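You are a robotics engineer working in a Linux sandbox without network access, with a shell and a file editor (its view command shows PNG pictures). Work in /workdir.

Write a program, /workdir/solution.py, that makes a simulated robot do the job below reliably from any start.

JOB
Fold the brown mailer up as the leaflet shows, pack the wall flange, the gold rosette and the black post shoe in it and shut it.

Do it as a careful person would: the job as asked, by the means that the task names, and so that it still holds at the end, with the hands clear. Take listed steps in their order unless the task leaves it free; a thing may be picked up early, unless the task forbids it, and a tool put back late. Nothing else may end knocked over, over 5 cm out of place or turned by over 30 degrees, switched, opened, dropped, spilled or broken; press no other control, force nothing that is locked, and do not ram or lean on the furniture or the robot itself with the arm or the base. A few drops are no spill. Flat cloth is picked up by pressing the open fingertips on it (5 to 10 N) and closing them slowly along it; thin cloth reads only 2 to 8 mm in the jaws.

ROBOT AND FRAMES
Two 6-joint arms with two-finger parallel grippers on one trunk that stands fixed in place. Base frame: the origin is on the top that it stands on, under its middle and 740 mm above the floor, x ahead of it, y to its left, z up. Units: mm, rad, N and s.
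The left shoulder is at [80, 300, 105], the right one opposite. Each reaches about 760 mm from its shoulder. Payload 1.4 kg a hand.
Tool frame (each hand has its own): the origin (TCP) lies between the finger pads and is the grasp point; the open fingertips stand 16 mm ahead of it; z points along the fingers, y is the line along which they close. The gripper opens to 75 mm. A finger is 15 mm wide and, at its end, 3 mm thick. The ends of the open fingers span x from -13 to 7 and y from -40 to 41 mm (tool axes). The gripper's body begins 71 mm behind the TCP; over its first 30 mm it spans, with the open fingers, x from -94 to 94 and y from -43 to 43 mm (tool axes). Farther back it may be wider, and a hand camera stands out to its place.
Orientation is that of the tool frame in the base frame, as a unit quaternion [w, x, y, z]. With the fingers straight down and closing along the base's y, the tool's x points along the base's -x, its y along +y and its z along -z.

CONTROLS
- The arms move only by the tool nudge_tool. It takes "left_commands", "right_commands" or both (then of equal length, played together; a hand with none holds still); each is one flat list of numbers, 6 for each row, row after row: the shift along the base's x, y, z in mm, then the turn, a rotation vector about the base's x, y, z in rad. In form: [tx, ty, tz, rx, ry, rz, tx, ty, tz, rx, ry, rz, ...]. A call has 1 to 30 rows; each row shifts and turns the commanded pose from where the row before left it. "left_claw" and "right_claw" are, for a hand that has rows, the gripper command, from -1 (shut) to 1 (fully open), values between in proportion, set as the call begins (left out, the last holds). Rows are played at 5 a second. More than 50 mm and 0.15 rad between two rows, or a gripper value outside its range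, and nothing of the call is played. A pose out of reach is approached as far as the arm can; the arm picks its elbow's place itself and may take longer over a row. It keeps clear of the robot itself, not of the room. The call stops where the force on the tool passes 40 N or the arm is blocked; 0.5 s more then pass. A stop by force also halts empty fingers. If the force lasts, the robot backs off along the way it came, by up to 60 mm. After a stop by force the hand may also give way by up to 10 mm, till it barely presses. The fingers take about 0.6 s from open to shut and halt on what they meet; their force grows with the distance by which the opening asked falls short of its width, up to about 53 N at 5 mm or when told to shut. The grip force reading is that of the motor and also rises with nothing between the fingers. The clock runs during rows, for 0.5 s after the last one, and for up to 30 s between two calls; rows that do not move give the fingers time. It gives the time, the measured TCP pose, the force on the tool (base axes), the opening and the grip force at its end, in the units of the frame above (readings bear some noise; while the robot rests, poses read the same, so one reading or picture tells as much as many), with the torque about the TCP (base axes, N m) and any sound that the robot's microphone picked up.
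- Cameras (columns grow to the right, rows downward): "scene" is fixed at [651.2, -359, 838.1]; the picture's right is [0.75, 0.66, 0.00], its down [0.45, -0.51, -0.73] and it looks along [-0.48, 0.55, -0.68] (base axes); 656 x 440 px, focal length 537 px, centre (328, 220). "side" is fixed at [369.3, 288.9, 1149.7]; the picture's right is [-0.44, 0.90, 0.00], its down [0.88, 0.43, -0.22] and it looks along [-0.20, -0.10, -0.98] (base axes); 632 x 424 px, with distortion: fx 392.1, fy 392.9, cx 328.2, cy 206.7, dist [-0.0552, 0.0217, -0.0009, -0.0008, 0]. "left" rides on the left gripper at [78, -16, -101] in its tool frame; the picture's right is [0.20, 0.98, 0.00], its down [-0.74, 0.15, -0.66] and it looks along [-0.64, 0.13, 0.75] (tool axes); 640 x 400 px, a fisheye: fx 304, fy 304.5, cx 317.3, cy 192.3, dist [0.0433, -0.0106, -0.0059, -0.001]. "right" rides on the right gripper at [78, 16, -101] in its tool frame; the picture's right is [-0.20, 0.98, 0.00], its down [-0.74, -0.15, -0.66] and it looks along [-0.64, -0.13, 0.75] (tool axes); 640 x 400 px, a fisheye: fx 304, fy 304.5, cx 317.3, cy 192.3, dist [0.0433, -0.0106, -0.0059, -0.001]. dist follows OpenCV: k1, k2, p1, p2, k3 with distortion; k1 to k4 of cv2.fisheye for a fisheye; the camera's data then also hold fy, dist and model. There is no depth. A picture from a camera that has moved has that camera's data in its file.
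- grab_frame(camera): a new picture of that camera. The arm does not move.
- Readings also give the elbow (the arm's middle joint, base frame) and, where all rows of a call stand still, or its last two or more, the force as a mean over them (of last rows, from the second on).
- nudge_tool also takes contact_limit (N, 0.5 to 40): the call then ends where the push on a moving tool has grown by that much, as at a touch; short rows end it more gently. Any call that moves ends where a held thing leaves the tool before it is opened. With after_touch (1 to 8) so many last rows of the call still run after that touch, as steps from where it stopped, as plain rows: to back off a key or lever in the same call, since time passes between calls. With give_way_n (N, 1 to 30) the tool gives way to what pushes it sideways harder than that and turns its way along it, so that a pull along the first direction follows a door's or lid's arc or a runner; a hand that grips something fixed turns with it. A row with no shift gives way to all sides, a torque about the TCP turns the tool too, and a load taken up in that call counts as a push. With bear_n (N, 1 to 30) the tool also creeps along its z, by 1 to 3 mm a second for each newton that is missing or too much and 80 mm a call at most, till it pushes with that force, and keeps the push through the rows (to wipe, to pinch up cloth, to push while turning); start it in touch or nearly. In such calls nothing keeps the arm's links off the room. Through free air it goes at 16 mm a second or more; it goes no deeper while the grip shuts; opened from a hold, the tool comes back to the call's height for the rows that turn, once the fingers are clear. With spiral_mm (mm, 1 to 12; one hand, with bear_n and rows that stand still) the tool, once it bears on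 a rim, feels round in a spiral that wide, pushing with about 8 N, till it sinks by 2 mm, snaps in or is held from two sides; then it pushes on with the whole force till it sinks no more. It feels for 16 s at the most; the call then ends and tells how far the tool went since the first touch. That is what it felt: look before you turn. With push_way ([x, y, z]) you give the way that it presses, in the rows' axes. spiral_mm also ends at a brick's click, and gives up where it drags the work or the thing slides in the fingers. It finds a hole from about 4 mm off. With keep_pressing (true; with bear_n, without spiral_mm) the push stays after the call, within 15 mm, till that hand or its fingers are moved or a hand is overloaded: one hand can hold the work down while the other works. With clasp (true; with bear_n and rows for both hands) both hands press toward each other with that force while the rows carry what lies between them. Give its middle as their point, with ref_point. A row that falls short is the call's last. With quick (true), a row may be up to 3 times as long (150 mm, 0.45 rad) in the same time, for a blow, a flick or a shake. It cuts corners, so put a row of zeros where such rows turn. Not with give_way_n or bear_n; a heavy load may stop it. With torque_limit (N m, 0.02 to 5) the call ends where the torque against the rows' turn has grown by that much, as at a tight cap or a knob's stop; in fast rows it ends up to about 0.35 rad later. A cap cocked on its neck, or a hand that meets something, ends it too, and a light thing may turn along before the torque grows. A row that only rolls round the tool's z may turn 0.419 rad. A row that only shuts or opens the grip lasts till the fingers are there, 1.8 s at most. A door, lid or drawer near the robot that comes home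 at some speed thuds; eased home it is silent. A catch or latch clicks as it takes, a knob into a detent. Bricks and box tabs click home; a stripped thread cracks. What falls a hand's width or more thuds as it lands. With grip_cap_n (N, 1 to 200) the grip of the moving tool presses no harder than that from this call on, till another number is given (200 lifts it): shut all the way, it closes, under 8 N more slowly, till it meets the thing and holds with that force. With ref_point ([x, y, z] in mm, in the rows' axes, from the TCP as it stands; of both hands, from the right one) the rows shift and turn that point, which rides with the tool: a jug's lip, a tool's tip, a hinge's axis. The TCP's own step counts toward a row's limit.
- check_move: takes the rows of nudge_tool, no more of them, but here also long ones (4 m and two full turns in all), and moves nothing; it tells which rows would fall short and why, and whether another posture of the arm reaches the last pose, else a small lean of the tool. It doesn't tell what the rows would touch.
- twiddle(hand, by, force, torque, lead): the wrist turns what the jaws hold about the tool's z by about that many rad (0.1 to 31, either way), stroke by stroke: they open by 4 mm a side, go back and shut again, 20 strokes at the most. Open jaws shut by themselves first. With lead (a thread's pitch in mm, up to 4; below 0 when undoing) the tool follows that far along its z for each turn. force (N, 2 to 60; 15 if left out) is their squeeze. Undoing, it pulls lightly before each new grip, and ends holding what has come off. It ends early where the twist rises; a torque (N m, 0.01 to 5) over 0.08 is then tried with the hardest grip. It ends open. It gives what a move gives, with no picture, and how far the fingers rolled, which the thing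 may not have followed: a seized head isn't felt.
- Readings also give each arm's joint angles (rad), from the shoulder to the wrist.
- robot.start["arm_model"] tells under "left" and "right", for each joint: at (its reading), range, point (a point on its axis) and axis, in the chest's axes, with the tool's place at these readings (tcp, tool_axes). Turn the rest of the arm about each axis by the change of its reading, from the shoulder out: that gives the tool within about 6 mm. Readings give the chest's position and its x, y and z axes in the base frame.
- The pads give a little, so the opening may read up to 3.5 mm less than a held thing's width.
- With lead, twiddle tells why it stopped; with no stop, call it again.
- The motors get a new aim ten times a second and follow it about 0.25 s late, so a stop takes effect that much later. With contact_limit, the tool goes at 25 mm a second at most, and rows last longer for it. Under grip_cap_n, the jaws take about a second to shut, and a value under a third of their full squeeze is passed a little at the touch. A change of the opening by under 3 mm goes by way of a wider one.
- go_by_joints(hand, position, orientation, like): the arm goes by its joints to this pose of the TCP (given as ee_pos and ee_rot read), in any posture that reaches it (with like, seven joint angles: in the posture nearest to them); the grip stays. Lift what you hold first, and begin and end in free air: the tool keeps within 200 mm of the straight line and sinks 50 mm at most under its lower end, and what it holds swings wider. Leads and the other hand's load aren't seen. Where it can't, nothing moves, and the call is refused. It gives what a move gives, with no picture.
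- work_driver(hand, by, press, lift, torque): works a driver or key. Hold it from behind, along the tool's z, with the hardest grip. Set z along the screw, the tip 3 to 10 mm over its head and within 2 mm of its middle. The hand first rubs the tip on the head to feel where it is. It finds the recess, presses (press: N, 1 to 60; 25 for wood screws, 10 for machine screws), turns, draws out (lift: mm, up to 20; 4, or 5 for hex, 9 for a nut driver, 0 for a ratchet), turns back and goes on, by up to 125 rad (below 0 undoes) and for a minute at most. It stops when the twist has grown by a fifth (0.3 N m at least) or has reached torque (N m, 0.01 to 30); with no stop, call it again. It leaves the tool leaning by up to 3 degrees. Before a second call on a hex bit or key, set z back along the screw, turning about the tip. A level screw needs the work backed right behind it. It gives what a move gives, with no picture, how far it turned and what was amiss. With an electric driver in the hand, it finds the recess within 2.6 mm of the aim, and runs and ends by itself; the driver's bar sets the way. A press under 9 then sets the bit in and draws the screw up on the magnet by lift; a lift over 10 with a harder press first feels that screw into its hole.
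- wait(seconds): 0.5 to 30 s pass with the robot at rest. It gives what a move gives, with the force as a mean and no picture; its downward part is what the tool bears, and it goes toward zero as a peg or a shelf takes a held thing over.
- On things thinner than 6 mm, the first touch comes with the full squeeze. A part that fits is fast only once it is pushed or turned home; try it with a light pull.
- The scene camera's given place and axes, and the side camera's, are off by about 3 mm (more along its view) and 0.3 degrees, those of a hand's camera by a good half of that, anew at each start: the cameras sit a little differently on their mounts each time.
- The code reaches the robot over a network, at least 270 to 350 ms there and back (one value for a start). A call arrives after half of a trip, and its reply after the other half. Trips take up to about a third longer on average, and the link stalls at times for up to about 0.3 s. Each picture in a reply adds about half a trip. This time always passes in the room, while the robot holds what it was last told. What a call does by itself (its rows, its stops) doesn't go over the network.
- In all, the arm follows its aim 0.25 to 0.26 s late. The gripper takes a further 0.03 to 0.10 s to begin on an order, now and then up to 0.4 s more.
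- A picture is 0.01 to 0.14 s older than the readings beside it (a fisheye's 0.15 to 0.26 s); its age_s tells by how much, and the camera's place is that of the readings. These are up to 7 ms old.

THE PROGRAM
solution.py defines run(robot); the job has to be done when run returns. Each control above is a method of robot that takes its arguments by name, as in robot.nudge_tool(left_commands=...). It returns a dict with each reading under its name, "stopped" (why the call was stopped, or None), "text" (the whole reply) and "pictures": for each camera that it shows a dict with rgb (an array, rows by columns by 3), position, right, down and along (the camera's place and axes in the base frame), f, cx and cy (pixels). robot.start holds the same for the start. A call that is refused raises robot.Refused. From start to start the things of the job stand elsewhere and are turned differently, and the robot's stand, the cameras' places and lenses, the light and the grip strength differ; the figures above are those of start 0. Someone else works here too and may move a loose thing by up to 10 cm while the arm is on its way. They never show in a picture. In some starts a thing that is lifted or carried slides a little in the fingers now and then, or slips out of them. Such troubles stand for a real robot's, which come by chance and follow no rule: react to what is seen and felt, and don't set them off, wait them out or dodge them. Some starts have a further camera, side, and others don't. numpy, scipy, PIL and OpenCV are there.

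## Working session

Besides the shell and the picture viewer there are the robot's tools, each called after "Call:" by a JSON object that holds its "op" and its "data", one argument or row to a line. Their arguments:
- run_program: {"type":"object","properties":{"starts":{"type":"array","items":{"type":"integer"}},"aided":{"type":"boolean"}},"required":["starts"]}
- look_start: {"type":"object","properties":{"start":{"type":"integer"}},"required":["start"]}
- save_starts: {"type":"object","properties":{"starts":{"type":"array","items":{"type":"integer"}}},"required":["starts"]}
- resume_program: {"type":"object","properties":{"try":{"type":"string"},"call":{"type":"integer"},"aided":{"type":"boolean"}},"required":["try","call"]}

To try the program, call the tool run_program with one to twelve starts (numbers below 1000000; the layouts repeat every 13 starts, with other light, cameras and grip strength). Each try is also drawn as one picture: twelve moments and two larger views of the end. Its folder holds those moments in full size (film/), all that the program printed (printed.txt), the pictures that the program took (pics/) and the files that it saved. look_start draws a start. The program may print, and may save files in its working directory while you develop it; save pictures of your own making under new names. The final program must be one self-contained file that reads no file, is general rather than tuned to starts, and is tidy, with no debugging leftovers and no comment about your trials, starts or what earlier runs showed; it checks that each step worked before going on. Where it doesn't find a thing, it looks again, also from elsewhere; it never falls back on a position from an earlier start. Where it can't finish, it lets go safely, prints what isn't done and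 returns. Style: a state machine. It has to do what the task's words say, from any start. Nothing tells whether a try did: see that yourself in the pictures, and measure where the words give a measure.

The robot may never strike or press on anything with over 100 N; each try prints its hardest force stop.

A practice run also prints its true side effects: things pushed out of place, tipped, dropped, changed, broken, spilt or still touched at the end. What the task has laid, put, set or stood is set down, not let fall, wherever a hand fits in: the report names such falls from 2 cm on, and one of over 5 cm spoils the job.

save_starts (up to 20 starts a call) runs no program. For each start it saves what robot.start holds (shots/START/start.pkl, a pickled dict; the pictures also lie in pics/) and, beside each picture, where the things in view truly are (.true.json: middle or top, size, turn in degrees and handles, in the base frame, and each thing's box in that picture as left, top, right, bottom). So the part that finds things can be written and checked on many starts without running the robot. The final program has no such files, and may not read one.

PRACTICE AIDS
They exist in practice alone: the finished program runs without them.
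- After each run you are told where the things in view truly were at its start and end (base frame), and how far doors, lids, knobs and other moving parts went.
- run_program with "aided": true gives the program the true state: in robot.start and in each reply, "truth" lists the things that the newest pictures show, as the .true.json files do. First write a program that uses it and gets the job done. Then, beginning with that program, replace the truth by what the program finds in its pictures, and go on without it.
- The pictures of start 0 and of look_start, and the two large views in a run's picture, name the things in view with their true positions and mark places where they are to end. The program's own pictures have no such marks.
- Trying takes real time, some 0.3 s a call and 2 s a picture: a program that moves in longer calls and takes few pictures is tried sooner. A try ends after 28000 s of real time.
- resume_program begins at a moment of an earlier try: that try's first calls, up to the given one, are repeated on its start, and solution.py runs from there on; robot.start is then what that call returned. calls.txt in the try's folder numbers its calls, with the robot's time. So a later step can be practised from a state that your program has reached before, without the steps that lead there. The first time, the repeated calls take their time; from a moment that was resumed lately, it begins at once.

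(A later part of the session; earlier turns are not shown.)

View /workdir/v/a.png

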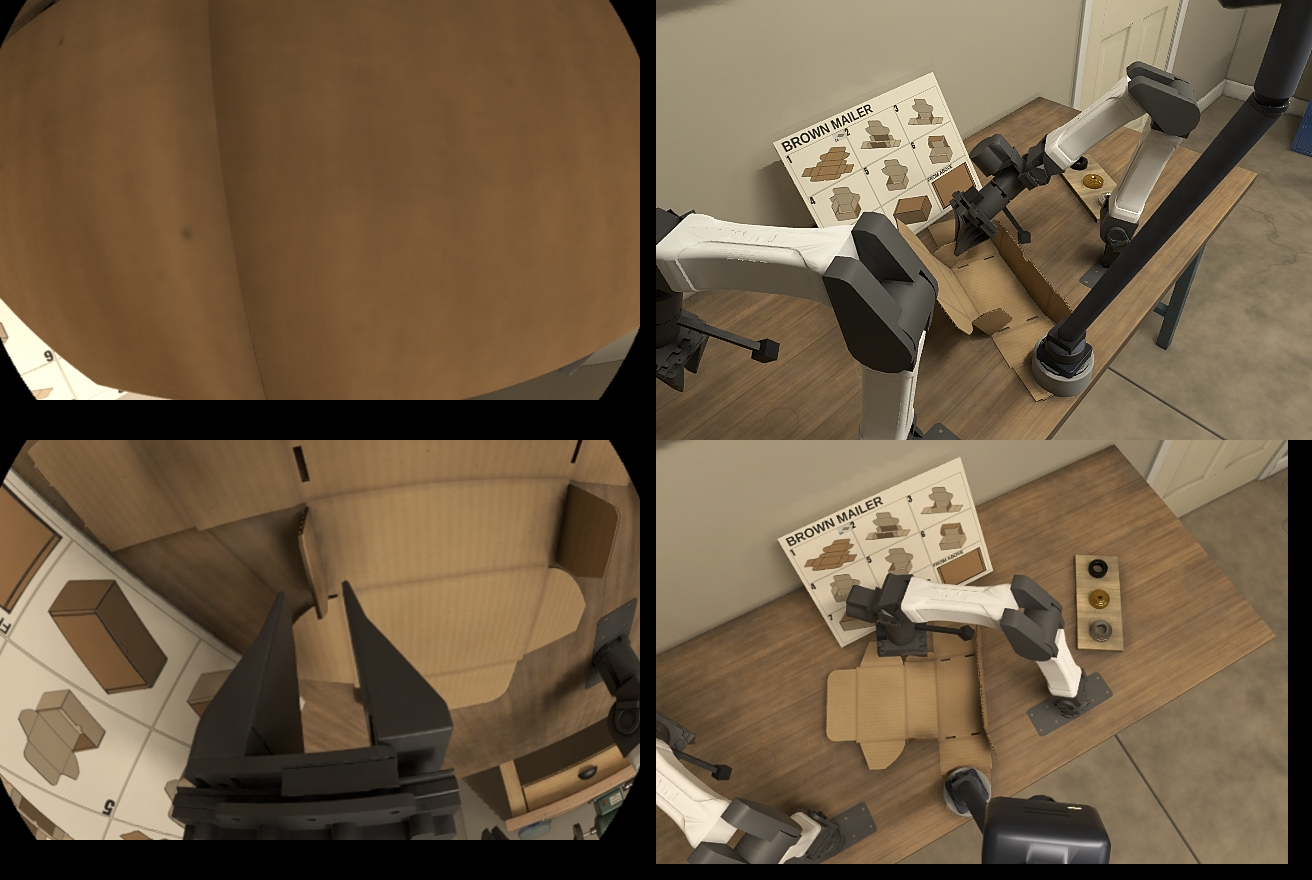

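```bash
cd /workdir; ls; wc -l src/*.py dev/*.py; cat src/m0_head.py src/m1_arm.py
```

```text
dev
last.sh
lay.py
mont.py
pics
runs
shots
solution.py
src
start0
v
   116 src/m0_head.py
   166 src/m1_arm.py
   102 src/m2_mailer.py
   232 src/m4_plan.py
   119 src/m5_body.py
   383 src/m6_ops.py
    39 dev/cam.py
    35 dev/e24.py
    16 dev/g1.py
    29 dev/g2.py
    37 dev/g3.py
    27 dev/g4.py
    12 dev/guard.py
   105 dev/h.py
    18 dev/k0.py
    58 dev/kin.py
    98 dev/lib0.py
    54 dev/lib1.py
   110 dev/lib2.py
     4 dev/load.py
    24 dev/seq.py
    13 dev/shape.py
    29 dev/t1.py
    12 dev/t10.py
    16 dev/t11.py
    13 dev/t12.py
    11 dev/t13.py
    10 dev/t14.py
    55 dev/t2.py
    14 dev/t3.py
    14 dev/t4.py
    29 dev/t5.py
    27 dev/t6.py
    24 dev/t7.py
    29 dev/t8.py
    17 dev/t9.py
  2097 total
"""Fold a roll-end mailer, pack three fittings in it and shut it.

Lengths are in mm, angles in degrees (joint angles in rad). A pose is a 4 x 4 matrix. A hand's pose
is that of the point midway between its fingertips, with the tool's axes.
"""
import itertools
from dataclasses import dataclass, field

import cv2
import numpy as np
from scipy.ndimage import map_coordinates
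from scipy.optimize import least_squares
from scipy.spatial.transform import Rotation

LEFT, RIGHT = "left", "right"
HANDS = (LEFT, RIGHT)
SIGN = {LEFT: 1.0, RIGHT: -1.0}
OTHER = {LEFT: RIGHT, RIGHT: LEFT}
EX, EY, EZ = np.eye(3)


class Setback(Exception):
    """A step did not go as planned; it may be tried again after a new look."""


class GiveUp(Exception):
    """The job cannot be finished."""


# ------------------------------------------------------------------------------------ geometry

def sin(angle):
    return np.sin(np.radians(angle))


def cos(angle):
    return np.cos(np.radians(angle))


def wrap(angle):
    return (angle + 180) % 360 - 180


def vec(*values):
    return np.array(values, float)


def norm(v):
    return np.linalg.norm(v, axis=-1)


def rotation(axis, radians):
    """Rotation matrices about one unit axis, for any array of angles."""
    k = np.cross(np.eye(3), axis)
    a = np.asarray(radians, float)[..., None, None]
    return np.eye(3) + np.sin(a) * k + (1 - np.cos(a)) * (k @ k)


def rotvec(matrix):
    return Rotation.from_matrix(matrix).as_rotvec()


def frame(axes, origin):
    axes, origin = np.asarray(axes, float), np.asarray(origin, float)
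    out = np.zeros(np.broadcast_shapes(axes.shape[:-2], origin.shape[:-1]) + (4, 4))
    out[..., :3, :3], out[..., :3, 3], out[..., 3, 3] = axes, origin, 1
    return out


def shift(offset):
    return frame(np.eye(3), offset)


def turn(axis, angle, about=(0, 0, 0)):
    """A turn about the line along axis through the point about."""
    r = rotation(axis, np.radians(angle))
    return frame(r, about - r @ np.asarray(about, float))


def inverse(pose):
    r = np.swapaxes(pose[..., :3, :3], -1, -2)
    return frame(r, -(r @ pose[..., :3, 3:])[..., 0])


def carry(pose, points):
    """Points (n x 3) given in a pose's axes, in the axes that the pose is given in."""
    return points @ np.swapaxes(pose[..., :3, :3], -1, -2) + pose[..., None, :3, 3]


def on_table(place):
    """The pose of a place (x, y, yaw) on the table."""
    place = np.asarray(place, float)
    return frame(rotation(EZ, np.radians(place[..., 2])), place * (1, 1, 0))


def blend(a, b, steps):
    """Poses on the straight way from a (left out) to b."""
    t = np.arange(1, steps + 1)[:, None] / steps
    spin = Rotation.from_rotvec(t * rotvec(b[:3, :3] @ a[:3, :3].T)).as_matrix()
    return list(frame(spin @ a[:3, :3], a[:3, 3] + t * (b[:3, 3] - a[:3, 3])))


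def hand_at(point, up, camera, tilt=0):
    """The hand with its fingertips at point and its wrist along up, then tilted towards its camera."""
    return frame(np.stack([camera, np.cross(camera, up), -up], 1), point) @ turn(EY, -tilt)


def cylinder_gap(points, centre, radius, top):
    out = np.hypot(points[..., 0] - centre[0], points[..., 1] - centre[1]) - radius
    over = points[..., 2] - top
    return np.hypot(np.maximum(out, 0), np.maximum(over, 0)) + np.minimum(np.maximum(out, over), 0)


def block_gap(points, pose, half):
    d = np.abs((points - pose[:3, 3]) @ pose[:3, :3]) - half
    return norm(np.maximum(d, 0)) + np.minimum(d.max(-1), 0)


# ---------------------------------------------------------------------------------------- arms

JOINT_LOW = vec(-2.58309, -1.53589, 0.03491, -1.53589, 0.03491, -2.05949)
JOINT_HIGH = vec(3.01942, 2.05949, 3.05433, 1.53589, 3.10669, 2.05949)
STIFFNESS = vec(80, 80, 80, 10, 10, 10) * 1000          # N mm / rad
SAG = np.radians([0, 0.065, 0.065, 0.45, 0.45, 0])      # give beyond the encoders, per N m of weight
UPPER_ARM, FOREARM, WRIST = 264.0, vec(245, 0, 60), 74.0
TCP_TO_TIPS = shift((-3, 0, 16))
WRIST_TO_TIPS = vec(41, 0, 182.3)
TOOL_AXES = np.array([[0, 0, 1.0], [0, 1, 0], [-1, 0, 0]])

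# Spheres (x, distance from the pad, height over the tips, radius) that fill a finger and the rest of the hand.
FINGER = np.array([(3, 4, 14, 4), (-6, 4, 14, 4), (4, 6, 26, 6.5), (-8, 6, 26, 6.5), (-20, 5, 26, 5),
                   (2, 9, 38, 9), (-15, 9, 38, 9), (-34, 7, 38, 7), (-1, 12, 52, 12), (-24, 12, 52, 12),
                   (-45, 11, 52, 11), (-62, 9, 54, 9), (-4, 15, 66, 15), (-30, 15, 66, 15), (-55, 14, 66, 14),
                   (-82, 12, 68, 12)], float)
PALM = np.array([(x, y, 86, 13) for x in (0, -27, -54, -81) for y in (-32, -11, 11, 32)]
                + [(-41, 0, d, 30) for d in (115, 145)]
                + [(-78, 0, 106, 14), (15, -4, 131, 9), (35, -7, 131, 9), (55, -11, 130, 9), (91, -16, 122, 22)], float)
# The corners of the larger shape that the controller keeps clear of the robot itself.
GUARDED = np.array([(13, 42, -6), (3, -48, -8), (-117, 42, -106), (0, 75, -86), (-69, 72, -77), (-128, -30, -94),
                    (10, -68, -83), (-71, -83, -93), (103, -19, -146), (78, -26, -91), (-82, -16, -136),
                    (35, -16, -164), (-41, 0, -46)], float)
GUARD_RADII = np.array([16] * len(GUARDED) + [40] + [48] * 9, np.float32)      # then the wrist and the links


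@dataclass
class Links:
    """Points on the joints' axes, from the shoulder out, the axes themselves and the hand's pose."""
    points: list
    axes: list
    pose: np.ndarray


def forward(hand, q):
    s = SIGN[hand]
    q = np.asarray(q, float)
    base = vec(60, 300 * s, 105) + 0 * q[..., :3]
    r1 = rotation(EZ, -s * q[..., 0])
    r2 = r1 @ rotation(EY, q[..., 1])
    r3 = r2 @ rotation(EY, q[..., 2] - np.pi / 2)
    r4 = r3 @ rotation(EY, q[..., 3])
    r5 = r4 @ rotation(EZ, s * (q[..., 4] - np.pi / 2))
    tool = r5 @ rotation(EX, -s * q[..., 5]) @ TOOL_AXES
    shoulder = base + 20 * r1[..., 0]
    elbow = shoulder + UPPER_ARM * r2[..., 2]
    knuckle = elbow + r3 @ FOREARM
    wrist = knuckle + WRIST * r4[..., 0]
    across = r1[..., 1]
    return Links([base, shoulder, elbow, knuckle, wrist, wrist],
                 [-s * r1[..., 2], across, across, across, s * r4[..., 2], -s * r5[..., 0]],
                 frame(tool, wrist + tool @ WRIST_TO_TIPS))


def backward(hand, pose):
    """Joint angles for a pose, and by how many degrees the arm falls short of being stretched or folded."""
    s = SIGN[hand]
    tool = pose[..., :3, :3]
    d = pose[..., :3, 3] - tool @ WRIST_TO_TIPS - vec(60, 300 * s, 105)
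    heading = np.arctan2(d[..., 1], d[..., 0])
    local = rotation(EZ, -heading) @ tool
    swing = np.arcsin(np.clip(local[..., 1, 2], -1, 1))
    pitch = (np.arctan2(-local[..., 2, 2], local[..., 0, 2]) + np.pi / 2) % (2 * np.pi) - np.pi / 2
    out = np.hypot(d[..., 0], d[..., 1]) - 20 - WRIST * np.cos(pitch)
    rise = d[..., 2] + WRIST * np.sin(pitch)
    fore = norm(FOREARM)
    c = (out ** 2 + rise ** 2 - UPPER_ARM ** 2 - fore ** 2) / (2 * UPPER_ARM * fore)
    bend = np.arccos(np.clip(c, -1, 1))
    q2 = np.arctan2(out, rise) - np.arctan2(fore * np.sin(bend), UPPER_ARM + fore * np.cos(bend))
    q3 = bend + np.arctan2(FOREARM[2], FOREARM[0])
    roll = rotation(EZ, -swing) @ rotation(EY, -pitch) @ local @ TOOL_AXES.T
    q = np.stack([-s * heading, q2, q3, pitch - q2 - q3 + np.pi / 2, np.pi / 2 + s * swing,
                  -s * np.arctan2(roll[..., 2, 1], roll[..., 1, 1])], -1)
    return q, 100 * (0.93 - np.abs(c))


def joint_margin(q):
    return np.degrees(np.minimum(q - JOINT_LOW, JOINT_HIGH - q).min(-1))


def joint_torques(links, force, point):
    return np.stack([(np.cross(point - p, force) * a).sum(-1) for p, a in zip(links.points, links.axes)], -1)


def sag(hand, q):
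    links = forward(hand, q)
    _, shoulder, elbow, knuckle, wrist, _ = links.points
    centre = links.pose[..., :3, 3] - 106 * links.pose[..., :3, 2]
    masses = ((1.2, (shoulder + elbow) / 2), (1.0, (elbow + knuckle) / 2), (0.45, (knuckle + wrist) / 2),
              (0.4, wrist), (0.7, centre))
    return SAG * sum(joint_torques(links, -9.81e-3 * mass * EZ, point) * (np.arange(6) <= i + 1)
                     for i, (mass, point) in enumerate(masses))


def hand_spheres(hand, opening):
    """Centres, in the hand's axes, and radii."""
    fingers = [FINGER[:, :3] * (1, s, -1) + (0, s * opening / 2, 0) for s in (1, -1)]
    return (np.vstack(fingers + [PALM[:, :3] * (1, SIGN[hand], -1)]),
            np.concatenate([FINGER[:, 3], FINGER[:, 3], PALM[:, 3]]))


def along(a, b, fractions):
    return a[..., None, :] + (b - a)[..., None, :] * np.asarray(fractions, float)[:, None]


def arm_spheres(hand, links, opening):
    _, shoulder, elbow, knuckle, wrist, _ = links.points
    centres, radii = hand_spheres(hand, opening)
    parts = [carry(links.pose, centres), along(wrist, knuckle, (0, 0.5, 1)),
             along(knuckle, elbow, np.arange(1, 7) / 6), along(elbow, shoulder, np.arange(1, 7) / 6)]
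    return np.concatenate(parts, -2), np.concatenate([radii, [38] * 3, [33] * 6, [42] * 6])


def guarded_points(hand, links):
    _, shoulder, elbow, knuckle, wrist, _ = links.points
    return np.concatenate([carry(links.pose, GUARDED * (1, SIGN[hand], 1)), wrist[..., None, :],
                           along(knuckle, elbow, np.arange(5) / 5), along(elbow, shoulder, np.arange(4) / 4)], -2)


def body_gap(hand, links):
    """How far the arm is from where the controller stops it short of the robot's own body."""
    points = guarded_points(hand, links)
    own = points[..., :len(GUARDED) + 1, :]
    shoulder, upper = links.points[1][..., None, :], (links.points[2] - links.points[1])[..., None, :]
    t = np.clip(((own - shoulder) * upper).sum(-1, keepdims=True) / UPPER_ARM ** 2, 0, 1)
    return np.minimum.reduce([(cylinder_gap(points, (0, 0), 8, 1e4) - GUARD_RADII).min(-1),
                              cylinder_gap(points, (0, 0), 50, 85).min(-1),
                              cylinder_gap(own, (30, 300), 92, 137).min(-1),
                              cylinder_gap(own, (30, -300), 92, 137).min(-1),
                              norm(own - shoulder - t * upper).min(-1) - 47])


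def arms_gap(a, b):
    """The same between the guarded points of two arms."""
    square = (a * a).sum(-1)[..., :, None] + (b * b).sum(-1)[..., None, :] - 2 * a @ np.swapaxes(b, -1, -2)
    return (np.sqrt(np.maximum(square, 0)) - GUARD_RADII - GUARD_RADII[:, None]).min((-1, -2))


class Arm:
    """One arm, with the offsets between what its motors read and where it truly is."""

    def __init__(self, hand):
        self.hand = hand
        self.offsets = np.zeros(9)      # six joints, then the mount
        self.aim = None                 # the joint angles last commanded
        self.q = None                   # the joint angles last read
        self.opening = 75.0
        self.force = np.zeros(3)

    def links(self, q=None, offsets=None):
        q = self.q if q is None else q
        offsets = self.offsets if offsets is None else offsets
        links = forward(self.hand, q + offsets[:6] + sag(self.hand, q))
        return Links([p + offsets[6:] for p in links.points], links.axes, shift(offsets[6:]) @ links.pose)

    @property
    def pose(self):
        return self.links().pose

    def solve(self, pose):
        """Motor angles that truly bring the hand to pose, and their margin in degrees."""
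        q, slack = backward(self.hand, shift(-self.offsets[6:]) @ pose)
        q = q - self.offsets[:6] - sag(self.hand, q)
        return q, np.minimum(slack, joint_margin(q))
```

```bash
cd /workdir; cat src/m2_mailer.py src/m4_plan.py
```

```text
# -------------------------------------------------------------------------------------- mailer
# The mailer's own axes: the origin is under the middle of its base, y points to the lid, z up.

CARD = 3.0


@dataclass
class Panel:
    """A convex piece of the blank, hinged to its parent; out points from the hinge across the piece."""
    parent: str
    hinge: np.ndarray
    out: np.ndarray
    outline: np.ndarray

    def __post_init__(self):
        self.hinge, self.out = vec(*self.hinge, CARD / 2), vec(*self.out, 0)
        self.axis = np.cross(self.out, EZ)
        ring = np.array(self.outline, float)
        edges = np.roll(ring, -1, 0) - ring
        if (ring[:, 0] * edges[:, 1] - ring[:, 1] * edges[:, 0]).sum() < 0:
            ring = ring[::-1]
            edges = np.roll(ring, -1, 0) - ring
        self.outline = ring
        self.normals = edges[:, ::-1] * (1, -1) / norm(edges)[:, None]
        self.reach = (self.normals * ring).sum(1)

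    def beyond(self, points):
        """How far points of the flat blank lie outside the outline."""
        return (points[..., :2] @ self.normals.T - self.reach).max(-1)


def cut_blank():
    def strip(half, near, far):
        return [(-half, near), (half, near), (half, far), (-half, far)]

    tuck = [(82.5, 237.3), (82.5, 281), (79.8, 291), (72.5, 298.3), (62.5, 301)]
    panels = {"base": Panel("", (0, 0), (0, 1), strip(98.2, -56.5, 56.5)),
              "front": Panel("base", (0, -56.5), (0, -1), strip(95, -56.5, -127)),
              "back": Panel("base", (0, 56.5), (0, 1), strip(95, 56.5, 127.5)),
              "lid": Panel("back", (0, 127.5), (0, 1), strip(87, 127.5, 237.3)),
              "tuck": Panel("lid", (0, 237.3), (0, 1), tuck + [(-x, y) for x, y in tuck[::-1]])}
    ear = np.array([(95, 59.5), (143, 59.5), (147, 63), (147, 108.5), (123, 123.5), (95, 125.5)])
    wing = np.array([(87, 130.5), (97, 132), (108, 136.5), (120, 144), (127, 150), (140, 165), (149, 177.5),
                     (149, 208), (87, 229.5)])
    for s in (1, -1):
        def side(parent, near, far, half_near, half_far):
            return Panel(parent, (s * near, 0), (s, 0), [(s * near, -half_near), (s * far, -half_far),
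                                                         (s * far, half_far), (s * near, half_near)])

        panels["front ear", s] = Panel("front", (s * 95, -86), (s, 0), ear * (s, -1))
        panels["back ear", s] = Panel("back", (s * 95, 86), (s, 0), ear * (s, 1))
        panels["wing", s] = Panel("lid", (s * 87, 193), (s, 0), wing * (s, 1))
        panels["outer", s] = side("base", 98.2, 169.2, 57.5, 57.5)
        panels["top", s] = side(("outer", s), 169.2, 176, 53, 53)
        panels["inner", s] = side(("top", s), 176, 245, 53, 48)
    return panels


PANELS = cut_blank()
HINGES = [name for name in PANELS if name != "base"]


def unfold(angles):
    """For each panel, the pose that takes it from the flat blank to where these hinge angles put it."""
    poses = {"base": np.eye(4)}
    for name in HINGES:
        panel = PANELS[name]
        poses[name] = poses[panel.parent] @ turn(panel.axis, angles[name], panel.hinge)
    return poses


def card_gap(angles, centres, radii, skip=()):
    """The least gap between spheres, given in the mailer's axes, and its panels."""
    gap = np.full(centres.shape[:-2], 1e3)
    for name, pose in unfold(angles).items():
        if name not in skip:
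            local = (centres - pose[:3, 3]) @ pose[:3, :3]
            apart = np.hypot(np.maximum(PANELS[name].beyond(local), 0), local[..., 2] - CARD / 2)
            gap = np.minimum(gap, (apart - radii).min(-1) - CARD / 2)
    return gap


def card_points(angles):
    """Points along all edges of the mailer, in its own axes."""
    points = []
    for name, pose in unfold(angles).items():
        ring = PANELS[name].outline
        for a, b in zip(ring, np.roll(ring, -1, 0)):
            n = int(norm(b - a) // 45) + 1
            points.append(carry(pose, along(vec(*a, CARD / 2), vec(*b, CARD / 2), np.arange(n) / n)))
    return np.vstack(points)


def set_after(held):
    """The angle to which a crease springs back after being held at an angle."""
    return 0.63 * (held - 8)


def held_for(rest):
    return rest / 0.63 + 8


# ------------------------------------------------------------------------------------ planning

AMPLE = 25.0        # a margin (mm) beyond which more is no better
BENCH_X = (-190.0, 436.0)       # things stand on the table beyond this; it is free in between
BASE_X = (40.0, 292.0)          # the mailer's base is kept within this, well on the table


@dataclass
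class World:
    """What is known of the things of the job."""
    place: np.ndarray = None                    # the mailer's x, y and yaw
    angles: dict = field(default_factory=lambda: dict.fromkeys(HINGES, 0.0))
    board: np.ndarray = None                    # the board's pose, if it has been seen

    @property
    def pose(self):
        return on_table(self.place)

    def having(self, changes):
        return {**self.angles, **changes}

    def room_gap(self, points):
        """The gap between points and the things round the free middle of the table."""
        x, z = points[..., 0], points[..., 2]
        gap = 0.85 * (np.minimum(BENCH_X[1] - x, x - BENCH_X[0]) + 0.55 * z)
        if self.board is not None:
            gap = np.minimum(gap, block_gap(points, self.board, vec(55, 130, 33)))
        return gap

    def head_room(self, places, angles):
        """How far the raised parts of the mailer, folded like this, are from everything at each of these places."""
        points = card_points(angles)
        points = carry(on_table(places), points[points[:, 2] > min(12, points[:, 2].max() - 1)])
        gaps = [cylinder_gap(points, centre, radius, top) for centre, radius, top in
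                (((0, 0), 20, 1e4), ((0, 0), 48, 85), ((60, 300), 60, 250), ((60, -300), 60, 250))]
        return np.minimum.reduce(gaps + [self.room_gap(points) + 5]).min(-1)

    def standing_room(self, places):
        """How freely the mailer stands at each of these places."""
        base = carry(on_table(places), np.c_[PANELS["base"].outline, np.zeros(4)])[..., 0]
        return np.minimum.reduce([self.head_room(places, self.angles),
                                  self.room_gap(carry(on_table(places), card_points(self.angles))).min(-1) + 5,
                                  np.minimum(BASE_X[1] - base, base - BASE_X[0]).min(-1) + AMPLE])


@dataclass
class Stroke:
    """One hand's way of doing its share of a step: the key poses, in the mailer's axes."""
    hand: str
    poses: np.ndarray
    merit: float            # the margin to the card and the table, less what speaks against this way
    how: dict


def stroke(hand, keys, touched=(), penalty=0.0, **how):
    """keys: the hand's pose, its opening and the hinge angles at some moments of the stroke."""
    gap = AMPLE
    for pose, opening, angles in keys:
        centres, radii = hand_spheres(hand, opening)
        centres, n = carry(pose, centres), 2 * len(FINGER)
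        gap = min(gap, 12 + 2 * card_gap(angles, centres[:n], radii[:n], touched),
                  8 + card_gap(angles, centres[n:], radii[n:]), 12 + 2 * (centres[:, 2] - radii).min())
    return Stroke(hand, np.array([key[0] for key in keys]), gap - penalty, how)


@dataclass
class Step:
    """Something to be done to the mailer: run(job, *strokes) does it, with one stroke out of each role."""
    name: str
    run: callable
    roles: list
    sweep: list             # hinge angles that the mailer goes through
    worth: float = 0.0


class Planner:
    def __init__(self, arms, world):
        self.arms, self.world = arms, world
        self.shunned = []       # hands and last poses of strokes that have failed

    def margins(self, way, places):
        """The arm's least margin over a stroke at each place, and its guarded points where that is above zero."""
        margin = np.full(len(places), -99.0)
        poses = on_table(places)[:, None] @ way.poses
        q, slack = backward(way.hand, poses)
        near = np.flatnonzero(np.minimum(slack, joint_margin(q)).min(-1) > -4)
        q, slack = self.arms[way.hand].solve(poses[near])
        links = forward(way.hand, q)
        if "press" in way.how:
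            q = q + joint_torques(links, -np.outer(way.how["press"], EZ), links.pose[..., :3, 3]) / STIFFNESS
            links, slack = forward(way.hand, q), np.minimum(slack, joint_margin(q))
        points = guarded_points(way.hand, links)
        margin[near] = np.minimum.reduce([3 * slack, body_gap(way.hand, links),
                                          self.world.room_gap(points).min(-1) + 10]).min(-1)
        for hand, pose in self.shunned:
            if hand == way.hand:
                alike = norm((poses[:, -1] - pose)[:, :3].reshape(-1, 12) * np.tile((150, 150, 150, 1), 3)) < 35
                margin[alike] = np.minimum(margin[alike], AMPLE) - 8
        return margin, dict(zip(near, points.astype(np.float32)))

    def rate(self, roles, places):
        """For each place of the mailer, the best score and the strokes that reach it: a worker's, then a holder's."""
        scores, points, ways = [], [], []
        for role in roles:
            ways.append([way for way in role if way.merit > 0])
            rated = [self.margins(way, places) for way in ways[-1]]
            points.append([p for _, p in rated])
            scores.append(np.array([np.minimum(np.minimum(m, AMPLE), way.merit) + 0.1 * way.merit + 0.02 * np.minimum(m, 60)
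                                    for way, (m, _) in zip(ways[-1], rated)]).reshape(-1, len(places)))
        best, chosen = np.zeros(len(places)), [None] * len(places)
        if not all(ways):
            return best, chosen
        for i in np.flatnonzero(np.min([score.max(0) for score in scores], 0) > 0):
            ranks = [[k for k in np.argsort(-score[:, i]) if score[k, i] > 0] for score in scores]
            for k in ranks[0][:12]:
                own = scores[0][k, i]
                if own <= best[i]:
                    break
                if len(roles) == 1:
                    best[i], chosen[i] = own, [ways[0][k]]
                    continue
                helpers = [m for m in ranks[1] if ways[1][m].hand != ways[0][k].hand][:30]
                if helpers:
                    worker, holders = points[0][k][i], np.array([points[1][m][i][-1:] for m in helpers])
                    uncrossed = SIGN[ways[0][k].hand] * (worker[..., 0, 1] - holders[..., 0, 1]) - 50
                    apart = np.minimum(arms_gap(worker, holders), uncrossed).min(-1)
                    team = np.minimum(np.minimum(own, scores[1][helpers, i]), apart) + 0.01 * np.minimum(apart, 80)
                    if team.max() > best[i]:
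                        best[i], chosen[i] = team.max(), [ways[0][k], ways[1][helpers[team.argmax()]]]
        return best, chosen

    def choose(self, steps, places, effort):
        """The best of these steps at the best of these places: its value, the place's index, the step, its strokes."""
        best = (-np.inf, 0, None, None)
        for step in steps:
            room = np.min([self.world.head_room(places, angles) for angles in step.sweep], 0)
            free = np.flatnonzero((room > 3) & (22 + step.worth - 0.08 * effort > best[0]))
            if len(free):
                scores, chosen = self.rate(step.roles, places[free])
                scores = np.minimum(scores, room[free] + 10)
                values = np.where(scores > 5, np.minimum(scores, 20 + scores / 15) + step.worth - 0.08 * effort[free], -np.inf)
                if values.max() > best[0]:
                    best = (values.max(), free[values.argmax()], step, chosen[values.argmax()])
        return best

    def free_margin(self, hand, q, card=True):
        """The margin of the arm at these joint angles to everything that it should not touch."""
        arm, other = self.arms[hand], self.arms[OTHER[hand]]
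        read = forward(hand, q)
        centres, radii = arm_spheres(hand, arm.links(q), arm.opening)
        gaps = [3 * joint_margin(q) + 5, body_gap(hand, read) + 5,
                arms_gap(guarded_points(hand, read), guarded_points(other.hand, forward(other.hand, other.q))) + 5,
                (self.world.room_gap(centres) - radii).min(-1), (centres[..., 2] - radii).min(-1) - 15]
        if card and self.world.place is not None:
            local = (centres - self.world.pose[:3, 3]) @ self.world.pose[:3, :3]
            gaps.append(card_gap(self.world.angles, local, radii) - 8)
        return np.minimum.reduce(gaps)

    def route(self, hand, goal):
        """Joint angles to pass through on a free way to goal."""
        start = self.arms[hand].q
        ends = np.minimum(self.free_margin(hand, np.array([start, goal])) - 2, AMPLE)

        def rating(stops):
            legs = np.concatenate([along(a, b, np.arange(1, 15) / 14) for a, b in zip(stops, stops[1:])], -2)
            travelled = np.cumsum(norm(np.diff(legs, axis=-2, prepend=start + 0 * legs[..., :1, :]) * vec(3, 3, 3, 2, 2, 1)), -1)
            wanted = np.minimum(np.minimum(ends[0] + 30 * travelled, ends[1] + 30 * (travelled[..., -1:] - travelled)), 18)
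            return np.minimum((self.free_margin(hand, legs) - wanted).min(-1), 0) - travelled[..., -1]

        rng = np.random.default_rng(0)
        best, stops = rating([start, goal]), []
        direct = norm((goal - start) * vec(3, 3, 3, 2, 2, 1))
        for spread in (0.15, 0.3, 0.5, 0.2, 0.1):
            if best > -1.3 * direct - 1.5:
                break
            centre = stops or [start + (goal - start) / 3, goal - (goal - start) / 3]
            vias = [c + rng.normal(0, spread, (120, 6)) for c in centre]
            ratings = rating([start + 0 * vias[0], *vias, goal + 0 * vias[0]])
            if ratings.max() > best:
                best, stops = ratings.max(), [via[ratings.argmax()] for via in vias]
        return stops + [goal]


class Floor:
    """The places to which the mailer can be slid by the given holds, and the effort of getting there."""
    REGRIP = 14.0

    def __init__(self, planner, holds):
        world = planner.world
        spans = ((100, 270, 18), (-330, 330, 33), (0, 0, 0))
        axes = [now + step * np.arange(min(np.ceil((low - now) / step), 0), max((high - now) // step, 0) + 1)
                for now, (low, high, step) in zip(world.place[:2], spans)] + [world.place[2] + 12.0 * np.arange(30)]
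        self.grid = np.stack(np.meshgrid(*axes, indexing="ij"), -1)
        self.start = tuple(int(np.abs(axis - now).argmin()) for axis, now in zip(axes, world.place))
        self.holds = [hold for hold in holds if hold.merit > 0]
        places = self.grid.reshape(-1, 3)
        self.room = world.standing_room(places).reshape(self.grid.shape[:3])
        free = np.flatnonzero(self.room > min(4, self.room[self.start] - 1))
        margin = np.full((len(self.holds), len(places)), -99.0)
        for row, hold in zip(margin, self.holds):
            row[free] = np.minimum(planner.margins(hold, places[free])[0], hold.merit + 8)
        margin = margin.reshape(-1, *self.room.shape)
        self.toll = np.where(margin > 3, 0.4 * np.maximum(20 - margin, 0) + 0.3 * np.maximum(15 - self.room, 0), 1e6)
        self.moves = [(m, norm(vec(*m) * (0.5, 0.9, 1))) for m in itertools.product((-1, 0, 1), repeat=3) if any(m)]
        self.cost = np.full(margin.shape, 1e6)
        self.effort = np.full(self.room.shape, 1e6)
        self.effort[self.start] = 0
        for _ in range(120):
            cost = np.minimum(self.cost, self.effort + self.REGRIP + 3 * self.toll)
            padded = np.pad(np.pad(cost, ((0, 0), (1, 1), (1, 1), (0, 0)), constant_values=1e6), ((0, 0),) * 3 + ((1, 1),), "wrap")
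            for (i, j, k), length in self.moves:
                beside = padded[:, 1 + i:, 1 + j:, 1 + k:][:, :cost.shape[1], :cost.shape[2], :cost.shape[3]]
                cost = np.minimum(cost, beside + length + self.toll)
            if not self.holds or (cost >= self.cost).all():
                break
            self.cost, self.effort = cost, np.minimum(self.effort, cost.min(0))

    def legs(self, goal):
        """The holds, each with its list of places, that take the mailer to the grid's cell goal."""
        legs, cell = [], goal
        while cell != self.start:
            h = self.cost[(slice(None), *cell)].argmin()
            cost, path = self.cost[h], [cell]
            while cost[cell] < self.effort[cell] + self.REGRIP + 3 * self.toll[h][cell] - 1e-6:
                cells = [((cell[0] + i, cell[1] + j, (cell[2] + k) % cost.shape[2]), length) for (i, j, k), length in self.moves
                         if 0 <= cell[0] + i < cost.shape[0] and 0 <= cell[1] + j < cost.shape[1]]
                cell = min(cells, key=lambda c: cost[c[0]] + c[1])[0]
                path.insert(0, cell)
            legs.insert(0, (self.holds[h], np.array([self.grid[c] for c in path])))
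        return legs
```

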